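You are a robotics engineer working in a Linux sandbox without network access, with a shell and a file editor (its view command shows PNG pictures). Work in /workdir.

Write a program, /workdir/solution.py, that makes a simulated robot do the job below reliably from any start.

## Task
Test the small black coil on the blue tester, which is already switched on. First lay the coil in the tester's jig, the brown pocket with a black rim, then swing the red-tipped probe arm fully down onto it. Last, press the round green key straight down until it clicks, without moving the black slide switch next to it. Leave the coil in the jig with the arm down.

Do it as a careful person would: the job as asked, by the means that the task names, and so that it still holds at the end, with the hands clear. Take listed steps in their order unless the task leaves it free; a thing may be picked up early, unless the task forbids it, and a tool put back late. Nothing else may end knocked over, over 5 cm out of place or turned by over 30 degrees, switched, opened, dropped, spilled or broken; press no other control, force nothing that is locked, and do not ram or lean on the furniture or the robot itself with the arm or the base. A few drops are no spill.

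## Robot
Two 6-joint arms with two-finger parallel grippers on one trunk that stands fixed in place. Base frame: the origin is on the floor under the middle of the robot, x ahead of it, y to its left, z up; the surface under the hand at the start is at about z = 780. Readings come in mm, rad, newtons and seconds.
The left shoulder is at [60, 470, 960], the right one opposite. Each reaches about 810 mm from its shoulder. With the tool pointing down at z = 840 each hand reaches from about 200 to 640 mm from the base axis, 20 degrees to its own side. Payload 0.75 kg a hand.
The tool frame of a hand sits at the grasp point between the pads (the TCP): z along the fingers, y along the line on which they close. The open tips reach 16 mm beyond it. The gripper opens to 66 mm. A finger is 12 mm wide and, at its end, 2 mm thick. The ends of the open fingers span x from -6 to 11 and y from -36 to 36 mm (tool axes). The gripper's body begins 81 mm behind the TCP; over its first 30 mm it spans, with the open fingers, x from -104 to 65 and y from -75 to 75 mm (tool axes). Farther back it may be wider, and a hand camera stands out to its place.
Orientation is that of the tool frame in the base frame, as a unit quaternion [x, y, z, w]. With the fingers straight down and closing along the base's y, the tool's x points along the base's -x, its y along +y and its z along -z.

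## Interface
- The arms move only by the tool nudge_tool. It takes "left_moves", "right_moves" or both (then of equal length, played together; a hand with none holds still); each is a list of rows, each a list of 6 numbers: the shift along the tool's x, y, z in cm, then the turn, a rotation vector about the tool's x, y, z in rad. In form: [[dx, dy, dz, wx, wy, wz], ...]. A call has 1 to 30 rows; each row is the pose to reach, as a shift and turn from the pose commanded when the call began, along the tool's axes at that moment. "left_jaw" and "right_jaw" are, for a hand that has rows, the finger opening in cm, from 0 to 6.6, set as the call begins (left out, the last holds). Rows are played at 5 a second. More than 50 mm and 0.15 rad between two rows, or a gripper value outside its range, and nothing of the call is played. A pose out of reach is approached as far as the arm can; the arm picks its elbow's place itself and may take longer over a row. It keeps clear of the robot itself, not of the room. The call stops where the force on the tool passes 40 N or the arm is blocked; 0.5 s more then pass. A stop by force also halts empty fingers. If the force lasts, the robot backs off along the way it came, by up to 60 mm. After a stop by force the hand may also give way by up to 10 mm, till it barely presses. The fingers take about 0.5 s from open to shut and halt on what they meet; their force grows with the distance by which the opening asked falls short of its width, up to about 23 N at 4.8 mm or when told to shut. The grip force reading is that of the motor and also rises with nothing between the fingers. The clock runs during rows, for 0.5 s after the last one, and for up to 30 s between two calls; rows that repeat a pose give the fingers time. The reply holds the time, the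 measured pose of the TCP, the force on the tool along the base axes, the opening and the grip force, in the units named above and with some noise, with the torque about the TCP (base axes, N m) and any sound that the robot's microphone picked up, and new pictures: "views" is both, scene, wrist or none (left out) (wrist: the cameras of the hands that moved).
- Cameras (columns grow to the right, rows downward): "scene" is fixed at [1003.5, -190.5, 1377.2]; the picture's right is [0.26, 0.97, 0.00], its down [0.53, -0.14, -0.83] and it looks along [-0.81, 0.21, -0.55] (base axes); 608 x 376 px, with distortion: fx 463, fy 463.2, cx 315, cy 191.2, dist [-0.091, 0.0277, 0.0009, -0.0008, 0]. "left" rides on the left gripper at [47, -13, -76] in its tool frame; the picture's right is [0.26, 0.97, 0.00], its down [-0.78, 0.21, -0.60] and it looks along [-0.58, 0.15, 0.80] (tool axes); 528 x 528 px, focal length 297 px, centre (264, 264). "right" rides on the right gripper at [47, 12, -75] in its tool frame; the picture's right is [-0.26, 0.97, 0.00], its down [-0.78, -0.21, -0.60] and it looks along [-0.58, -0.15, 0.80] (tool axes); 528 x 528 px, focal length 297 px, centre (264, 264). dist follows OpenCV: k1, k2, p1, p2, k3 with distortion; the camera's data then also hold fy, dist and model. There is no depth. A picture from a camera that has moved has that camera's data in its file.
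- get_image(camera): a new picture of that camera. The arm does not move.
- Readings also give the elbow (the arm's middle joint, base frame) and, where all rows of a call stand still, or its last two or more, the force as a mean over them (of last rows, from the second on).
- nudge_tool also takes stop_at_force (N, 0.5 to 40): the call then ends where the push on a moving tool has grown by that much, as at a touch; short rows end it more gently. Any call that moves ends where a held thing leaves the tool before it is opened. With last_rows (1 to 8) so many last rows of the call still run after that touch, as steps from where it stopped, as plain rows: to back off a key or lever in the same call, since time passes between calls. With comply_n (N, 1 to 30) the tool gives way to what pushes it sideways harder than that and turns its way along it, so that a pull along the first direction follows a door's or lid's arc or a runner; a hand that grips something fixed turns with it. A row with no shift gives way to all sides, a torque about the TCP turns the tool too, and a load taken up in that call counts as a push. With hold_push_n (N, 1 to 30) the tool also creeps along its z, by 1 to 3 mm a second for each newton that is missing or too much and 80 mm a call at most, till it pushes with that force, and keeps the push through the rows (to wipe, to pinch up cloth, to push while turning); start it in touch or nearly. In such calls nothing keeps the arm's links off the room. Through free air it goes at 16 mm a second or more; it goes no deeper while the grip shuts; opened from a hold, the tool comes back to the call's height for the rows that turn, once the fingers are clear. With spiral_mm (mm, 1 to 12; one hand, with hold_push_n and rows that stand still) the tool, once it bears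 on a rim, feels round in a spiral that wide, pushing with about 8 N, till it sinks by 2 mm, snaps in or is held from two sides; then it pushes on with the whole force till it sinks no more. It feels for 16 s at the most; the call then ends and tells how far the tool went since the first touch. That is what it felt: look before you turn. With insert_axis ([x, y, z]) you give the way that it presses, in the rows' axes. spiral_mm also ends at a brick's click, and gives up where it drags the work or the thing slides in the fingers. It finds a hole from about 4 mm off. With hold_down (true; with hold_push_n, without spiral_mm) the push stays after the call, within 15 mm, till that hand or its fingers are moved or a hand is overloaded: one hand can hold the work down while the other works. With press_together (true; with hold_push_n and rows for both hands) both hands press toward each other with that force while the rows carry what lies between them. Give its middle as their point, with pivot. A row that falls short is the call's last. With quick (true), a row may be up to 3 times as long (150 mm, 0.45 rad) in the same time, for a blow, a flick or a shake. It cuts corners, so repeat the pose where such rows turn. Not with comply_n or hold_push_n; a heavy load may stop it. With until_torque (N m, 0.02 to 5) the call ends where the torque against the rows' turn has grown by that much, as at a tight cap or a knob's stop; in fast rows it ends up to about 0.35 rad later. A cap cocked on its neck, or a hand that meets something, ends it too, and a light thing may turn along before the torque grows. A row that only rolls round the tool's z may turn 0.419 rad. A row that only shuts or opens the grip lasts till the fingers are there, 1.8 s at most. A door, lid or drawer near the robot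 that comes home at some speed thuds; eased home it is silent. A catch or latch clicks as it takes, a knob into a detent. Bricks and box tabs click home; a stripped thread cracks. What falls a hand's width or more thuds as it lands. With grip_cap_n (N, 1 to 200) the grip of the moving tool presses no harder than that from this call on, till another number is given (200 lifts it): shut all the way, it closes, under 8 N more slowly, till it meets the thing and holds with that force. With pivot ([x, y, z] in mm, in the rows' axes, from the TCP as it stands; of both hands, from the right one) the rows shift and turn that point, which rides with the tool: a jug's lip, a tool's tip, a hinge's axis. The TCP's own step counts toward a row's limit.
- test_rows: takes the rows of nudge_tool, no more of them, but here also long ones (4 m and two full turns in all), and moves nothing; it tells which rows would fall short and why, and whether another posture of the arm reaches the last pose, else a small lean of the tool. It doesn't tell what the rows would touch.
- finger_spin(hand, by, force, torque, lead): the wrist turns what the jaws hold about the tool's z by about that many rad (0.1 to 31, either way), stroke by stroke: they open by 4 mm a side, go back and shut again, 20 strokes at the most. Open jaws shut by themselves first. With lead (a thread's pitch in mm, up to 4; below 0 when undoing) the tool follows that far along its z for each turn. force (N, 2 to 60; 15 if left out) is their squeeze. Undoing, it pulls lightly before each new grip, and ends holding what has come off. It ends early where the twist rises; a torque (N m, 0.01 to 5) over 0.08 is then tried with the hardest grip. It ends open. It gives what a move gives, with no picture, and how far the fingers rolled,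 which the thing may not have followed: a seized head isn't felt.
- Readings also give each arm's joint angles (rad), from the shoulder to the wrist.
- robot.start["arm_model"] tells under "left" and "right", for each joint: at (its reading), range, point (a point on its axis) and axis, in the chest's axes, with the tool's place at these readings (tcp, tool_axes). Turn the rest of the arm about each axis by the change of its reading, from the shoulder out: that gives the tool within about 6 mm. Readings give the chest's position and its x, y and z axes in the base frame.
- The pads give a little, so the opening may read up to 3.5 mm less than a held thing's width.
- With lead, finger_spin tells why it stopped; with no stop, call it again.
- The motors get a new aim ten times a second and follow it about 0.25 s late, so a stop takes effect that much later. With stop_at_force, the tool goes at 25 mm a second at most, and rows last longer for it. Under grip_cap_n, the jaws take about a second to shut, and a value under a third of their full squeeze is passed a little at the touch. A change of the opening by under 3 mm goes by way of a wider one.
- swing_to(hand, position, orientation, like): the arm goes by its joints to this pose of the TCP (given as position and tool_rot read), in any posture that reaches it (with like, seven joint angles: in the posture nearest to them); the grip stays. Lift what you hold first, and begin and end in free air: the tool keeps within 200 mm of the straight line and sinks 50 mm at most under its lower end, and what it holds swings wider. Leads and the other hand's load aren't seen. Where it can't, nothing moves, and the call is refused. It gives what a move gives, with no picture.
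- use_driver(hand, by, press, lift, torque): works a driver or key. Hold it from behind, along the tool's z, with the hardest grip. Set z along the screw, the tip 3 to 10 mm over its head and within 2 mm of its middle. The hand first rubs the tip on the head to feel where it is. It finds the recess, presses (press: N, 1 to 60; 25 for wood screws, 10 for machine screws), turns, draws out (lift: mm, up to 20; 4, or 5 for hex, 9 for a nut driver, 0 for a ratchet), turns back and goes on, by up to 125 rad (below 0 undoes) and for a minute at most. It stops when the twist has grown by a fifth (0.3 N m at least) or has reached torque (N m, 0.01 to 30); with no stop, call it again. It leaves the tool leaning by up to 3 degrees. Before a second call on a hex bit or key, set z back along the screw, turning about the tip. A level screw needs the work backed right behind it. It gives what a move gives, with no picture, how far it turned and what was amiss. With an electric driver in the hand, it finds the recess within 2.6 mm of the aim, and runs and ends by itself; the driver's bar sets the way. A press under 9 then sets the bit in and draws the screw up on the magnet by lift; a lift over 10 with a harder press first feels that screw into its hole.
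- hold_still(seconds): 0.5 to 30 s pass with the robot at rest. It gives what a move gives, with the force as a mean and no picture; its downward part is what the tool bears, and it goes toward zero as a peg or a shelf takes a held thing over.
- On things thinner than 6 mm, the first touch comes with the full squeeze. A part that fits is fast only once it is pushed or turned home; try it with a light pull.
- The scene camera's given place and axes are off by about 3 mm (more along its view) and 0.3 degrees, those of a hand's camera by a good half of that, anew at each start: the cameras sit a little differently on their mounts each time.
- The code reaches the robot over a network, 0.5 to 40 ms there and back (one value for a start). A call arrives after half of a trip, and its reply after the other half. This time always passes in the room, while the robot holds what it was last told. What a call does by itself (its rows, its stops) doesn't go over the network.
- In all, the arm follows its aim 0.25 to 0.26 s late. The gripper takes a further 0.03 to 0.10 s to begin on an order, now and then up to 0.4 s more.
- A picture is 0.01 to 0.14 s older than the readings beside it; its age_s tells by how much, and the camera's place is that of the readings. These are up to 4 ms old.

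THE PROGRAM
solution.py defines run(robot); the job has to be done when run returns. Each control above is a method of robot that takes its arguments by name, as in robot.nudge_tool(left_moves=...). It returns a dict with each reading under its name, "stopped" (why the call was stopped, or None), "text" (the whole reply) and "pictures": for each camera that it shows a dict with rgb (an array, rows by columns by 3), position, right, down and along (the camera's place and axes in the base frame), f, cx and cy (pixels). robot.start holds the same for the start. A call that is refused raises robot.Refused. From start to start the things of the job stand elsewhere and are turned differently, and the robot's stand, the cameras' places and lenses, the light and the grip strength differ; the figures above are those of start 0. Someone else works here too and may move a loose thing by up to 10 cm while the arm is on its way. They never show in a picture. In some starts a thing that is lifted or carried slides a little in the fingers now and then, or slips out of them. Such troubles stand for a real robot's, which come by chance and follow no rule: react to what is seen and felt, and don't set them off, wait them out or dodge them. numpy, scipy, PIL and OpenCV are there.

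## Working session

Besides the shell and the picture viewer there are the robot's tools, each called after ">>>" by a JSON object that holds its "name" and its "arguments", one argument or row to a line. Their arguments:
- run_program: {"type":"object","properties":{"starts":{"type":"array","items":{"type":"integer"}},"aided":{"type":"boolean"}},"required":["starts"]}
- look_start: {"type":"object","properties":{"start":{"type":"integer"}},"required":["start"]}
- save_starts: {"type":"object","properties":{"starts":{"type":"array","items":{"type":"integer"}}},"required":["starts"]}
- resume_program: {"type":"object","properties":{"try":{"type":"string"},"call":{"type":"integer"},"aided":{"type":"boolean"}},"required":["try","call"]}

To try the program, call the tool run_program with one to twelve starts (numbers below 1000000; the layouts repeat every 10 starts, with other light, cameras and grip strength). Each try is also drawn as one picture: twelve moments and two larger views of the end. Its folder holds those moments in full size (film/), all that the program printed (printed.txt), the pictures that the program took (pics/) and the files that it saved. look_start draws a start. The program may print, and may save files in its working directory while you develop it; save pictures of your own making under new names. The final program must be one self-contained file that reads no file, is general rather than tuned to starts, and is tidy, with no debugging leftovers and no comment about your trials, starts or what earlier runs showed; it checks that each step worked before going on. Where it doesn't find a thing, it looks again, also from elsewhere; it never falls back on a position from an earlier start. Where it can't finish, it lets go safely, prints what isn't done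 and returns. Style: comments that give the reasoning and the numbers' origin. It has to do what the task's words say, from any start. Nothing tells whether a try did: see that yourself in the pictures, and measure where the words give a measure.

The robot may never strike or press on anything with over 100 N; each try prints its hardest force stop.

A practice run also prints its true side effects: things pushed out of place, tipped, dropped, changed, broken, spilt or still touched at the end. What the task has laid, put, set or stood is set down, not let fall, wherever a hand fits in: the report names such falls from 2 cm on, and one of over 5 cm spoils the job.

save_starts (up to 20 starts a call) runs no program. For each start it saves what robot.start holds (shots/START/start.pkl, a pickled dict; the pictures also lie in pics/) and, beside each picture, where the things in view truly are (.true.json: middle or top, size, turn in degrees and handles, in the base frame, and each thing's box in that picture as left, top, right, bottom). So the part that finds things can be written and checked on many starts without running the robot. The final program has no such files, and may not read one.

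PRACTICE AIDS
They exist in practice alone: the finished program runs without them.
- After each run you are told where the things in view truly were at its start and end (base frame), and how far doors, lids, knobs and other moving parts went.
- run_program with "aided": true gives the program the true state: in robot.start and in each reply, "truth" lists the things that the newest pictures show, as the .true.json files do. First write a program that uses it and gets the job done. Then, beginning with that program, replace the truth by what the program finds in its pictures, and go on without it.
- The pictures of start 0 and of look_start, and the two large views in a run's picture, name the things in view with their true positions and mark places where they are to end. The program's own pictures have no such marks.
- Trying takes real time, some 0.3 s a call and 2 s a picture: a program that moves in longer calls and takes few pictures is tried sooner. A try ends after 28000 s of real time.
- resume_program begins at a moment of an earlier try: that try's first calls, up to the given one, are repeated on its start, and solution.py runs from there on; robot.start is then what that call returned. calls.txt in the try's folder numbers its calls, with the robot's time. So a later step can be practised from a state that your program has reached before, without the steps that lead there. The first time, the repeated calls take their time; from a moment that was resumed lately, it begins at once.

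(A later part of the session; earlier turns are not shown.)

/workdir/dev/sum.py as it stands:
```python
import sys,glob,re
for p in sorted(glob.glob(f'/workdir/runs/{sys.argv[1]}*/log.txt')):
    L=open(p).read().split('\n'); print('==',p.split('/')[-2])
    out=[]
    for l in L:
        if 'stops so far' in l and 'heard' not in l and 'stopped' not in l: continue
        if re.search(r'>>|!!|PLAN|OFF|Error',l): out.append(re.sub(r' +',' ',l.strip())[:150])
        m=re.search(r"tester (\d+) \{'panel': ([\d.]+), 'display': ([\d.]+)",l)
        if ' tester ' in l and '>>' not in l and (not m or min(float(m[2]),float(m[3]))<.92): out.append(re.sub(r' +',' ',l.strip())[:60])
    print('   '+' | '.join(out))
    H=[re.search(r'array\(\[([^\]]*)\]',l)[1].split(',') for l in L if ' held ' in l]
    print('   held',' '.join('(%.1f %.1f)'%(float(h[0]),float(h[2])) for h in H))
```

>>> {"name": "run_program", "arguments": {
  "starts": [24,25,26,27,28,29]
}}

```text
start 24: the program ran to its end; ended at 115 s after 84 calls; force stops 0; side effects: none; picture: runs/012_start24/film.png
truly, at the start (base frame, mm): pulser coil middle [420.0, -212.0, 790.0], turned 52.0 degrees; tester jig top [407.0, 165.0, 822.0], turned -90.0 degrees; probe arm middle [476.0, 165.0, 910.0], turned to 105.0 degrees (shut 0.0, open 105.0); test key middle [397.0, 62.0, 824.0], slid to -0.0 (shut 0.0, open 4.0); tester switch middle [400.0, 105.0, 825.0], slid to 16.0 (shut 0.0, open 16.0); rubber stamp middle [520.0, 370.0, 819.0], turned -82.0 degrees; label-side dust flap middle [505.0, 12.0, 834.0], turned to -11.5 degrees (shut 90.0, open 0.0); far-side dust flap middle [514.0, -37.0, 834.0], turned to -6.1 degrees (shut 90.0, open 0.0); label-side dust flap middle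 [516.0, -84.0, 834.0], turned to -11.9 degrees (shut 90.0, open 0.0); lid tuck middle [541.0, 30.0, 873.0], turned to 15.3 degrees (shut 90.0, open 0.0); lid tuck middle [555.0, -56.0, 871.0], turned to 15.3 degrees (shut 90.0, open 0.0); coil tester middle [421.0, 120.0, 818.0], turned -90.0 degrees; carton lid middle [545.0, -57.0, 845.0], turned to -24.4 degrees (shut 90.0, open 0.0); far-side dust flap middle [515.0, 59.0, 834.0], turned to -14.8 degrees (shut 90.0, open 0.0); carton lid middle [536.0, 31.0, 847.0], turned to -14.3 degrees (shut 90.0, open 0.0); open carton middle [515.0, -60.0, 802.0], turned -84.0 degrees
truly, at the end (base frame, mm): pulser coil middle [407.0, 166.0, 832.0], turned 90.0 degrees; tester jig top [407.0, 165.0, 822.0], turned -90.0 degrees; probe arm middle [400.0, 165.0, 850.0], turned to -0.0 degrees (shut 0.0, open 105.0); test key middle [397.0, 62.0, 824.0], slid to -0.0 (shut 0.0, open 4.0); top far-side dust flap middle [501.0, -298.0, 822.0], turned to 9.0 degrees (shut 90.0, open 0.0); folding carton middle [511.0, -329.0, 821.0], turned 19.0 degrees; water bottle middle [300.0, 640.0, 886.0], turned -90.0 degrees; folding carton middle [510.0, -329.0, 819.0], turned 16.0 degrees; top far-side dust flap middle [502.0, -297.0, 819.0], turned to 4.5 degrees (shut 90.0, open 0.0); folding carton middle [509.0, -328.0, 816.0], turned 16.0 degrees; folding carton middle [509.0, -330.0, 814.0], turned 16.0 degrees; bottom lid middle [525.0, -371.0, 824.0], turned to -9.0 degrees (shut 90.0, open 0.0); bottom lid middle [522.0, -371.0, 821.0], turned to -4.5 degrees (shut 90.0, open 0.0); top far-side dust flap middle [502.0, -297.0, 815.0], turned to -0.0 degrees (shut 90.0, open 0.0); folding carton middle [509.0, -331.0,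 811.0], turned 18.0 degrees; bottom lid middle [521.0, -371.0, 816.0], turned to 0.0 degrees (shut 90.0, open 0.0)
truly, parts that move: probe arm turns from 0 (shut) to 105 (open) degrees: 105 at the start, -0.2 to 105 on the way, -0 at the end; test key slides from 0 (shut) to 4 (open) mm: -0 at the start, -0 to 3.1 on the way, -0 at the end; tester switch slides from 0 (shut) to 16 (open) mm: 16 at the start, 16 to 16 on the way, 16 at the end; label-side dust flap turns from 90 (shut) to 0 (open) degrees: -11.5 at the start, -11.5 to -11.5 on the way, -11.5 at the end; far-side dust flap turns from 90 (shut) to 0 (open) degrees: -6.1 at the start, -6.1 to -6.1 on the way, -6.1 at the end; label-side dust flap turns from 90 (shut) to 0 (open) degrees: -11.9 at the start, -11.9 to -11.9 on the way, -11.9 at the end; lid tuck turns from 90 (shut) to 0 (open) degrees: 15.3 at the start, 15.3 to 15.3 on the way, 15.3 at the end; lid tuck turns from 90 (shut) to 0 (open) degrees: 15.3 at the start, 15.3 to 15.3 on the way, 15.3 at the end

start 25: the program ran to its end; ended at 119 s after 86 calls; force stops 0; side effects: none; picture: runs/012_start25/film.png
truly, at the start (base frame, mm): pulser coil middle [432.0, -64.0, 790.0], turned -121.0 degrees; tester jig top [407.0, 115.0, 822.0], turned -90.0 degrees; probe arm middle [476.0, 115.0, 910.0], turned to 105.0 degrees (shut 0.0, open 105.0); test key middle [397.0, 12.0, 824.0], slid to -0.0 (shut 0.0, open 4.0); tester switch middle [400.0, 55.0, 825.0], slid to 16.0 (shut 0.0, open 16.0); label-side dust flap middle [505.0, -38.0, 834.0], turned to -11.5 degrees (shut 90.0, open 0.0); coil tester middle [421.0, 70.0, 818.0], turned -90.0 degrees; lid tuck middle [541.0, -20.0, 873.0], turned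 to 15.3 degrees (shut 90.0, open 0.0); far-side dust flap middle [514.0, -87.0, 834.0], turned to -6.1 degrees (shut 90.0, open 0.0); far-side dust flap middle [515.0, 9.0, 834.0], turned to -14.8 degrees (shut 90.0, open 0.0); label-side dust flap middle [516.0, -134.0, 834.0], turned to -11.9 degrees (shut 90.0, open 0.0); carton lid middle [536.0, -19.0, 847.0], turned to -14.3 degrees (shut 90.0, open 0.0); lid tuck middle [555.0, -106.0, 871.0], turned to 15.3 degrees (shut 90.0, open 0.0); carton lid middle [545.0, -107.0, 845.0], turned to -24.4 degrees (shut 90.0, open 0.0); open carton middle [510.0, -15.0, 802.0], turned -99.0 degrees; open carton middle [515.0, -110.0, 802.0], turned -84.0 degrees
truly, at the end (base frame, mm): pulser coil middle [409.0, 113.0, 832.0], turned -90.0 degrees; tester jig top [408.0, 115.0, 822.0], turned -90.0 degrees; probe arm middle [400.0, 115.0, 850.0], turned to -0.0 degrees (shut 0.0, open 105.0); test key middle [397.0, 12.0, 824.0], slid to -0.0 (shut 0.0, open 4.0); lid middle [300.0, 590.0, 990.0], turned -90.0 degrees; water bottle middle [300.0, 590.0, 886.0], turned -90.0 degrees; top far-side dust flap middle [501.0, -348.0, 822.0], turned to 9.0 degrees (shut 90.0, open 0.0); top far-side dust flap middle [502.0, -347.0, 819.0], turned to 4.5 degrees (shut 90.0, open 0.0); top far-side dust flap middle [502.0, -347.0, 815.0], turned to -0.0 degrees (shut 90.0, open 0.0); folding carton middle [511.0, -379.0, 821.0], turned 19.0 degrees; folding carton middle [510.0, -379.0, 819.0], turned 16.0 degrees; folding carton middle [509.0, -378.0, 816.0], turned 16.0 degrees; folding carton middle [509.0, -380.0, 814.0], turned 16.0 degrees; folding carton middle [509.0, -381.0, 811.0], turned 18.0 degrees; folding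 carton middle [509.0, -382.0, 805.0], turned 21.0 degrees; bottom lid middle [525.0, -421.0, 824.0], turned to -9.0 degrees (shut 90.0, open 0.0)
truly, parts that move: probe arm turns from 0 (shut) to 105 (open) degrees: 105 at the start, -0.2 to 105 on the way, -0 at the end; test key slides from 0 (shut) to 4 (open) mm: -0 at the start, -0 to 4 on the way, -0 at the end; tester switch slides from 0 (shut) to 16 (open) mm: 16 at the start, 16 to 16 on the way, 16 at the end; label-side dust flap turns from 90 (shut) to 0 (open) degrees: -11.5 at the start, -11.5 to -11.5 on the way, -11.5 at the end; lid tuck turns from 90 (shut) to 0 (open) degrees: 15.3 at the start, 15.3 to 15.3 on the way, 15.3 at the end; far-side dust flap turns from 90 (shut) to 0 (open) degrees: -6.1 at the start, -6.1 to -6.1 on the way, -6.1 at the end; far-side dust flap turns from 90 (shut) to 0 (open) degrees: -14.8 at the start, -14.8 to -14.8 on the way, -14.8 at the end; label-side dust flap turns from 90 (shut) to 0 (open) degrees: -11.9 at the start, -11.9 to -11.9 on the way, -11.9 at the end

start 26: the program ran to its end; ended at 114 s after 84 calls; force stops 0; side effects: none; picture: runs/012_start26/film.png
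truly, at the start (base frame, mm): pulser coil middle [406.0, -213.0, 790.0], turned -8.0 degrees; tester jig top [407.0, 115.0, 822.0], turned -90.0 degrees; probe arm middle [476.0, 115.0, 910.0], turned to 105.0 degrees (shut 0.0, open 105.0); test key middle [397.0, 12.0, 824.0], slid to -0.0 (shut 0.0, open 4.0); tester switch middle [400.0, 55.0, 825.0], slid to 16.0 (shut 0.0, open 16.0); coil tester middle [421.0, 70.0, 818.0], turned -90.0 degrees; far-side dust flap middle [515.0, 9.0, 834.0], turned to -14.8 degrees (shut 90.0, open 0.0); far-side dust flap middle [514.0, -87.0, 834.0], turned to -6.1 degrees (shut 90.0, open 0.0); lid tuck middle [541.0, -20.0, 873.0], turned to 15.3 degrees (shut 90.0, open 0.0); label-side dust flap middle [516.0, -134.0, 834.0], turned to -11.9 degrees (shut 90.0, open 0.0); lid tuck middle [555.0, -106.0, 871.0], turned to 15.3 degrees (shut 90.0, open 0.0); carton lid middle [536.0, -19.0, 847.0], turned to -14.3 degrees (shut 90.0, open 0.0); carton lid middle [545.0, -107.0, 845.0], turned to -24.4 degrees (shut 90.0, open 0.0); rubber stamp middle [520.0, 320.0, 819.0], turned -82.0 degrees; open carton middle [510.0, -15.0, 802.0], turned -99.0 degrees; open carton middle [515.0, -110.0, 802.0], turned -84.0 degrees
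truly, at the end (base frame, mm): pulser coil middle [405.0, 114.0, 832.0], turned 90.0 degrees; tester jig top [407.0, 115.0, 822.0], turned -90.0 degrees; probe arm middle [399.0, 115.0, 850.0], turned to -0.0 degrees (shut 0.0, open 105.0); test key middle [397.0, 12.0, 824.0], slid to -0.0 (shut 0.0, open 4.0); lid middle [300.0, 590.0, 990.0], turned -90.0 degrees; water bottle middle [300.0, 590.0, 886.0], turned -90.0 degrees; top far-side dust flap middle [501.0, -348.0, 822.0], turned to 9.0 degrees (shut 90.0, open 0.0); top far-side dust flap middle [502.0, -347.0, 819.0], turned to 4.5 degrees (shut 90.0, open 0.0); folding carton middle [511.0, -379.0, 821.0], turned 19.0 degrees; top far-side dust flap middle [502.0, -346.0, 815.0], turned to -0.0 degrees (shut 90.0, open 0.0); folding carton middle [510.0, -379.0, 819.0], turned 16.0 degrees; folding carton middle [509.0, -378.0, 816.0], turned 16.0 degrees; folding carton middle [509.0, -380.0, 814.0], turned 16.0 degrees; top far-side dust flap middle [498.0, -352.0, 804.0], turned to -0.0 degrees (shut 90.0, open 0.0); folding carton middle [509.0, -381.0, 811.0], turned 18.0 degrees; bottom lid middle [525.0, -421.0, 824.0], turned to -9.0 degrees (shut 90.0, open 0.0)
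truly, parts that move: probe arm turns from 0 (shut) to 105 (open) degrees: 105 at the start, -0.2 to 105 on the way, -0 at the end; test key slides from 0 (shut) to 4 (open) mm: -0 at the start, -0 to 2.8 on the way, -0 at the end; tester switch slides from 0 (shut) to 16 (open) mm: 16 at the start, 16 to 16 on the way, 16 at the end; far-side dust flap turns from 90 (shut) to 0 (open) degrees: -14.8 at the start, -14.8 to -14.8 on the way, -14.8 at the end; far-side dust flap turns from 90 (shut) to 0 (open) degrees: -6.1 at the start, -6.1 to -6.1 on the way, -6.1 at the end; lid tuck turns from 90 (shut) to 0 (open) degrees: 15.3 at the start, 15.3 to 15.3 on the way, 15.3 at the end; label-side dust flap turns from 90 (shut) to 0 (open) degrees: -11.9 at the start, -11.9 to -7.2 on the way, -7.2 at the end; lid tuck turns from 90 (shut) to 0 (open) degrees: 15.3 at the start, 15.3 to 15.3 on the way, 15.3 at the end

start 27: the program ran to its end; ended at 140 s after 91 calls; force stops 0; side effects: none; picture: runs/012_start27/film.png
truly, at the start (base frame, mm): pulser coil middle [283.0, -142.0, 790.0], turned 57.0 degrees; tester jig top [407.0, 65.0, 822.0], turned -90.0 degrees; probe arm middle [476.0, 65.0, 910.0], turned to 105.0 degrees (shut 0.0, open 105.0); test key middle [397.0, -38.0, 824.0], slid to -0.0 (shut 0.0, open 4.0); tester switch middle [400.0, 5.0, 825.0], slid to 16.0 (shut 0.0, open 16.0); label-side dust flap middle [505.0, -88.0, 834.0], turned to -11.5 degrees (shut 90.0, open 0.0); lid tuck middle [541.0, -70.0, 873.0], turned to 15.3 degrees (shut 90.0, open 0.0); far-side dust flap middle [514.0, -137.0, 834.0], turned to -6.1 degrees (shut 90.0, open 0.0); lid tuck middle [555.0, -156.0, 871.0], turned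 to 15.3 degrees (shut 90.0, open 0.0); label-side dust flap middle [516.0, -184.0, 834.0], turned to -11.9 degrees (shut 90.0, open 0.0); carton lid middle [536.0, -69.0, 847.0], turned to -14.3 degrees (shut 90.0, open 0.0); far-side dust flap middle [515.0, -41.0, 834.0], turned to -14.8 degrees (shut 90.0, open 0.0); carton lid middle [545.0, -157.0, 845.0], turned to -24.4 degrees (shut 90.0, open 0.0); coil tester middle [421.0, 20.0, 818.0], turned -90.0 degrees; open carton middle [515.0, -160.0, 802.0], turned -84.0 degrees; open carton middle [510.0, -65.0, 802.0], turned -99.0 degrees
truly, at the end (base frame, mm): pulser coil middle [406.0, 66.0, 832.0], turned 90.0 degrees; tester jig top [407.0, 65.0, 822.0], turned -90.0 degrees; probe arm middle [399.0, 65.0, 850.0], turned to -0.0 degrees (shut 0.0, open 105.0); test key middle [397.0, -38.0, 824.0], slid to -0.0 (shut 0.0, open 4.0); lid middle [300.0, 540.0, 990.0], turned -90.0 degrees; water bottle middle [300.0, 540.0, 886.0], turned -90.0 degrees; top far-side dust flap middle [501.0, -398.0, 822.0], turned to 9.0 degrees (shut 90.0, open 0.0); folding carton middle [511.0, -429.0, 821.0], turned 19.0 degrees; top tuck middle [529.0, -348.0, 830.0], turned to 12.0 degrees (shut 90.0, open 0.0); top tuck middle [532.0, -347.0, 823.0], turned to 6.0 degrees (shut 90.0, open 0.0); top lid middle [538.0, -373.0, 824.0], turned to 10.0 degrees (shut 90.0, open 0.0); top tuck middle [532.0, -347.0, 818.0], turned to 2.4 degrees (shut 90.0, open 0.0); top label-side dust flap middle [541.0, -385.0, 823.0], turned to -12.0 degrees (shut 90.0, open 0.0); top lid middle [540.0, -374.0, 820.0], turned to 5.0 degrees (shut 90.0, open 0.0); bottom lid middle [525.0, -471.0, 824.0], turned to -9.0 degrees (shut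 90.0, open 0.0); top lid middle [540.0, -373.0, 817.0], turned to 2.0 degrees (shut 90.0, open 0.0)
truly, parts that move: probe arm turns from 0 (shut) to 105 (open) degrees: 105 at the start, -0 to 105 on the way, -0 at the end; test key slides from 0 (shut) to 4 (open) mm: -0 at the start, -0 to 3.6 on the way, -0 at the end; tester switch slides from 0 (shut) to 16 (open) mm: 16 at the start, 16 to 16 on the way, 16 at the end; label-side dust flap turns from 90 (shut) to 0 (open) degrees: -11.5 at the start, -11.5 to -11.5 on the way, -11.5 at the end; lid tuck turns from 90 (shut) to 0 (open) degrees: 15.3 at the start, 15.3 to 15.3 on the way, 15.3 at the end; far-side dust flap turns from 90 (shut) to 0 (open) degrees: -6.1 at the start, -6.1 to -6.1 on the way, -6.1 at the end; lid tuck turns from 90 (shut) to 0 (open) degrees: 15.3 at the start, 15.3 to 15.3 on the way, 15.3 at the end; label-side dust flap turns from 90 (shut) to 0 (open) degrees: -11.9 at the start, -11.9 to -11.9 on the way, -11.9 at the end

start 28: the program ran to its end; ended at 117 s after 85 calls; force stops 0; side effects: none; picture: runs/012_start28/film.png
truly, at the start (base frame, mm): pulser coil middle [406.0, -161.0, 790.0], turned -50.0 degrees; tester jig top [407.0, 115.0, 822.0], turned -90.0 degrees; probe arm middle [476.0, 115.0, 910.0], turned to 105.0 degrees (shut 0.0, open 105.0); test key middle [397.0, 12.0, 824.0], slid to -0.0 (shut 0.0, open 4.0); tester switch middle [400.0, 55.0, 825.0], slid to 16.0 (shut 0.0, open 16.0); far-side dust flap middle [514.0, -87.0, 834.0], turned to -6.1 degrees (shut 90.0, open 0.0); label-side dust flap middle [505.0, -38.0, 834.0], turned to -11.5 degrees (shut 90.0, open 0.0); lid tuck middle [541.0, -20.0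, 873.0], turned to 15.3 degrees (shut 90.0, open 0.0); label-side dust flap middle [516.0, -134.0, 834.0], turned to -11.9 degrees (shut 90.0, open 0.0); lid tuck middle [555.0, -106.0, 871.0], turned to 15.3 degrees (shut 90.0, open 0.0); coil tester middle [421.0, 70.0, 818.0], turned -90.0 degrees; carton lid middle [545.0, -107.0, 845.0], turned to -24.4 degrees (shut 90.0, open 0.0); carton lid middle [536.0, -19.0, 847.0], turned to -14.3 degrees (shut 90.0, open 0.0); far-side dust flap middle [515.0, 9.0, 834.0], turned to -14.8 degrees (shut 90.0, open 0.0); open carton middle [515.0, -110.0, 802.0], turned -84.0 degrees; rubber stamp middle [520.0, 320.0, 819.0], turned -82.0 degrees
truly, at the end (base frame, mm): pulser coil middle [406.0, 117.0, 832.0], turned -90.0 degrees; tester jig top [407.0, 116.0, 822.0], turned -90.0 degrees; probe arm middle [399.0, 116.0, 850.0], turned to -0.0 degrees (shut 0.0, open 105.0); test key middle [396.0, 13.0, 824.0], slid to -0.0 (shut 0.0, open 4.0); lid middle [300.0, 590.0, 990.0], turned -90.0 degrees; water bottle middle [300.0, 590.0, 886.0], turned -90.0 degrees; top far-side dust flap middle [501.0, -348.0, 822.0], turned to 9.0 degrees (shut 90.0, open 0.0); top far-side dust flap middle [502.0, -347.0, 819.0], turned to 4.5 degrees (shut 90.0, open 0.0); top far-side dust flap middle [502.0, -346.0, 815.0], turned to -0.0 degrees (shut 90.0, open 0.0); folding carton middle [511.0, -379.0, 821.0], turned 19.0 degrees; folding carton middle [510.0, -379.0, 819.0], turned 16.0 degrees; folding carton middle [509.0, -378.0, 816.0], turned 16.0 degrees; folding carton middle [509.0, -380.0, 814.0], turned 16.0 degrees; top far-side dust flap middle [498.0, -352.0, 804.0], turned to -0.0 degrees (shut 90.0, open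 0.0); folding carton middle [509.0, -381.0, 811.0], turned 18.0 degrees; folding carton middle [509.0, -382.0, 805.0], turned 21.0 degrees
truly, parts that move: probe arm turns from 0 (shut) to 105 (open) degrees: 105 at the start, -0.2 to 105 on the way, -0 at the end; test key slides from 0 (shut) to 4 (open) mm: -0 at the start, -0 to 4 on the way, -0 at the end; tester switch slides from 0 (shut) to 16 (open) mm: 16 at the start, 16 to 16 on the way, 16 at the end; far-side dust flap turns from 90 (shut) to 0 (open) degrees: -6.1 at the start, -6.1 to -6.1 on the way, -6.1 at the end; label-side dust flap turns from 90 (shut) to 0 (open) degrees: -11.5 at the start, -11.5 to -11.5 on the way, -11.5 at the end; lid tuck turns from 90 (shut) to 0 (open) degrees: 15.3 at the start, 15.3 to 15.3 on the way, 15.3 at the end; label-side dust flap turns from 90 (shut) to 0 (open) degrees: -11.9 at the start, -11.9 to -11.9 on the way, -11.9 at the end; lid tuck turns from 90 (shut) to 0 (open) degrees: 15.3 at the start, 15.3 to 15.3 on the way, 15.3 at the end

start 29: the program ran to its end; ended at 136 s after 91 calls; force stops 0; side effects: none; picture: runs/012_start29/film.png
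truly, at the start (base frame, mm): pulser coil middle [339.0, -152.0, 790.0], turned 87.0 degrees; tester jig top [407.0, 65.0, 822.0], turned -90.0 degrees; probe arm middle [476.0, 65.0, 910.0], turned to 105.0 degrees (shut 0.0, open 105.0); test key middle [397.0, -38.0, 824.0], slid to -0.0 (shut 0.0, open 4.0); tester switch middle [400.0, 5.0, 825.0], slid to 16.0 (shut 0.0, open 16.0); coil tester middle [421.0, 20.0, 818.0], turned -90.0 degrees; rubber stamp middle [520.0, 270.0, 819.0], turned -82.0 degrees; lid tuck middle [541.0, -70.0, 873.0], turned to 15.3 degrees (shut 90.0, open 0.0); label-side dust flap middle [505.0, -88.0, 834.0], turned to -11.5 degrees (shut 90.0, open 0.0); far-side dust flap middle [515.0, -41.0, 834.0], turned to -14.8 degrees (shut 90.0, open 0.0); far-side dust flap middle [514.0, -137.0, 834.0], turned to -6.1 degrees (shut 90.0, open 0.0); carton lid middle [536.0, -69.0, 847.0], turned to -14.3 degrees (shut 90.0, open 0.0); lid tuck middle [555.0, -156.0, 871.0], turned to 15.3 degrees (shut 90.0, open 0.0); label-side dust flap middle [516.0, -184.0, 834.0], turned to -11.9 degrees (shut 90.0, open 0.0); carton lid middle [545.0, -157.0, 845.0], turned to -24.4 degrees (shut 90.0, open 0.0); lid middle [300.0, 540.0, 990.0], turned -90.0 degrees
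truly, at the end (base frame, mm): pulser coil middle [407.0, 63.0, 832.0], turned 90.0 degrees; tester jig top [407.0, 65.0, 822.0], turned -90.0 degrees; probe arm middle [400.0, 65.0, 850.0], turned to -0.0 degrees (shut 0.0, open 105.0); test key middle [397.0, -38.0, 824.0], slid to -0.0 (shut 0.0, open 4.0); lid middle [300.0, 540.0, 990.0], turned -90.0 degrees; water bottle middle [300.0, 540.0, 886.0], turned -90.0 degrees; top far-side dust flap middle [501.0, -398.0, 822.0], turned to 9.0 degrees (shut 90.0, open 0.0); folding carton middle [511.0, -429.0, 821.0], turned 19.0 degrees; top tuck middle [529.0, -348.0, 830.0], turned to 12.0 degrees (shut 90.0, open 0.0); top lid middle [538.0, -373.0, 824.0], turned to 10.0 degrees (shut 90.0, open 0.0); top label-side dust flap middle [541.0, -385.0, 823.0], turned to -12.0 degrees (shut 90.0, open 0.0); top lid middle [540.0, -374.0, 820.0], turned to 5.0 degrees (shut 90.0, open 0.0); bottom lid middle [525.0, -471.0, 824.0], turned to -9.0 degrees (shut 90.0, open 0.0); bottom tuck middle [485.0, -250.0, 789.0], turned to 0.0 degrees (shut 90.0, open 0.0); bottom tuck middle [534.0, -497.0, 830.0], turned to -10.0 degrees (shut 90.0, open 0.0); side panel middle [552.0, -415.0, 821.0], turned to 0.0 degrees (shut 0.0, open 90.0)
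truly, parts that move: probe arm turns from 0 (shut) to 105 (open) degrees: 105 at the start, -0.2 to 105 on the way, -0 at the end; test key slides from 0 (shut) to 4 (open) mm: -0 at the start, -0 to 2.9 on the way, -0 at the end; tester switch slides from 0 (shut) to 16 (open) mm: 16 at the start, 16 to 16 on the way, 16 at the end; lid tuck turns from 90 (shut) to 0 (open) degrees: 15.3 at the start, 15.3 to 15.3 on the way, 15.3 at the end; label-side dust flap turns from 90 (shut) to 0 (open) degrees: -11.5 at the start, -11.5 to -11.5 on the way, -11.5 at the end; far-side dust flap turns from 90 (shut) to 0 (open) degrees: -14.8 at the start, -14.8 to -14.8 on the way, -14.8 at the end; far-side dust flap turns from 90 (shut) to 0 (open) degrees: -6.1 at the start, -6.1 to -6.1 on the way, -6.1 at the end; carton lid turns from 90 (shut) to 0 (open) degrees: -14.3 at the start, -14.3 to -14.3 on the way, -14.3 at the end
```

```bash
cd /workdir && python3 dev/sum.py 012; grep -E 'right to' runs/012_start26/log.txt | cut -c1-120 | head -14; ls runs/012_start26 runs/012_start26/film
```

```text
== 012_start24
   PLAN right 180 0 h 22.0 goal [330. -20. 780.] 72 False | PLAN left 270 20 h 22.0 goal [321.08 162.22 780. ] 91 True | OFF [-0.84 -0.18 -2.88] | [80] !! None ['heard: click']
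   held (3.3 19.5) (3.5 19.6) (1.3 21.1) (1.7 20.6) (0.8 22.0) (0.8 22.6) (0.6 22.5)
== 012_start25
   PLAN right 180 0 h 22.0 goal [310. -40. 780.] 70 False | PLAN left 270 20 h 22.0 goal [316.47 115.43 780. ] 89 True | OFF [-1.17 -1.06 -3.25] | [82] !! None ['heard: click']
   held (4.1 19.9) (4.0 20.6) (-0.9 21.9) (-0.8 21.7) (-1.8 24.2) (-1.7 24.6) (-1.9 24.8)
== 012_start26
   PLAN right 180 0 h 22.0 goal [270. 40. 780.] 96 False | PLAN left 270 20 h 22.0 goal [314.93 114.81 780. ] 90 True | OFF [ 1.09 1.58 -2.67] | [80] !! None ['heard: click']
   held (3.2 20.2) (2.8 24.3) (0.7 21.7) (0.9 21.0) (0.5 22.4) (0.3 22.8) (0.0 22.6)
== 012_start27
   PLAN right 270 0 h 22.0 goal [290. -60. 780.] 45 False | PLAN left 270 20 h 22.0 goal [317.09 62.06 780. ] 91 True | OFF [ 0.34 0.79 -3.53] | [87] !! None ['heard: click']
   held (3.3 23.5) (3.0 23.9) (1.0 22.0) (1.0 22.0) (0.7 23.7) (0.1 24.4) (0.6 23.9)
== 012_start28
   PLAN right 180 0 h 22.0 goal [310. 20. 780.] 97 False | PLAN left 270 20 h 22.0 goal [319.98 115.15 780. ] 90 True | OFF [ 1.09 0.42 -3.29] | [81] !! None ['heard: click']
   held (3.1 21.4) (3.3 21.5) (0.2 21.2) (0.4 21.6) (-0.0 22.5) (-0.1 23.4) (-0.0 23.4)
== 012_start29
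   PLAN right 180 0 h 22.0 goal [290. -40. 780.] 70 False | PLAN left 270 20 h 22.0 goal [315.1 68.82 780. ] 90 True | OFF [-1.01 0.52 -2.82] | [87] !! None ['heard: click']
   held (3.5 21.2) (3.9 20.6) (0.9 21.8) (1.1 22.2) (0.8 23.4) (0.4 23.9) (0.4 24.4)
  [4] t=5.4 right to [ 368.  -13. 1020.] miss [-1.1 -1.  -1.2] F [-0.6 -0.9  4. ] w 66.1
  [6] t=6.8 right to [ 268.  -13. 1020.] miss [ 2.3 -0.2 -1.7] F [10.1 21.8  4.7] w 66.1
  [8] t=8.8 right to [ 392. -231. 1020.] miss [0.1 0.8 2.1] F [11.2  9.   0.2] w 66.1
  [11] t=14.5 right to [ 398. -214.  855.] miss [1.7 1.6 0.1] F [3.9 2.2 6. ] w 39.9
  [13] t=16.5 right to [ 400. -212.  811.] miss [0.6 2.  0.5] F [4.4 2.1 6.5] w 39.9
  [15] t=18.0 right to [ 401. -211.  786.] miss [0.4 1.7 0.6] F [5.2 2.9 5.6] w 39.9
  [18] t=20.9 right to [ 401. -210.  807.] miss [-0.2  0.3 -1.2] F [-2.1 -1.8 -8.1] w 22.8
  [20] t=24.6 right to [270.  40. 806.] miss [ 1.8 -2.1 -2.7] F [ -8.9 -25.1   0.4] w 22.8
  [22] t=25.4 right to [269.  40. 800.] miss [ 1.2 -1.2 -1.5] F [ 9.4 23.  -1.7] w 22.8
  [23] t=26.9 right to [269.  40. 782.] miss [1.7 0.3 6.4] F [ 0.1 -1.  14.6] w 22.8
  [25] t=29.9 right to [272.  39. 832.] miss [ 0.6 -0.6 -5.8] F [-1.3 -4.8 -8.1] w 33.9
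  [26] t=32.1 right to [ 253.  -10. 1020.] miss [ 0.1  1.  -1.2] F [-1.7 -2.9 -9.7] w 33.9
  [28] t=34.7 right to [ 300. -376. 1020.] miss [-1.8  0.7  1.3] F [11.8  6.5  4.3] w 33.9
runs/012_start26:
calls.txt
film
film.png
log.pkl
log.txt
pics
printed.txt
solution.py

runs/012_start26/film:
00_0s.png
01_1s.png
02_14s.png
03_25s.png
04_32s.png
05_43s.png
06_54s.png
07_67s.png
08_81s.png
09_91s.png
10_102s.png
11_114s.png
```

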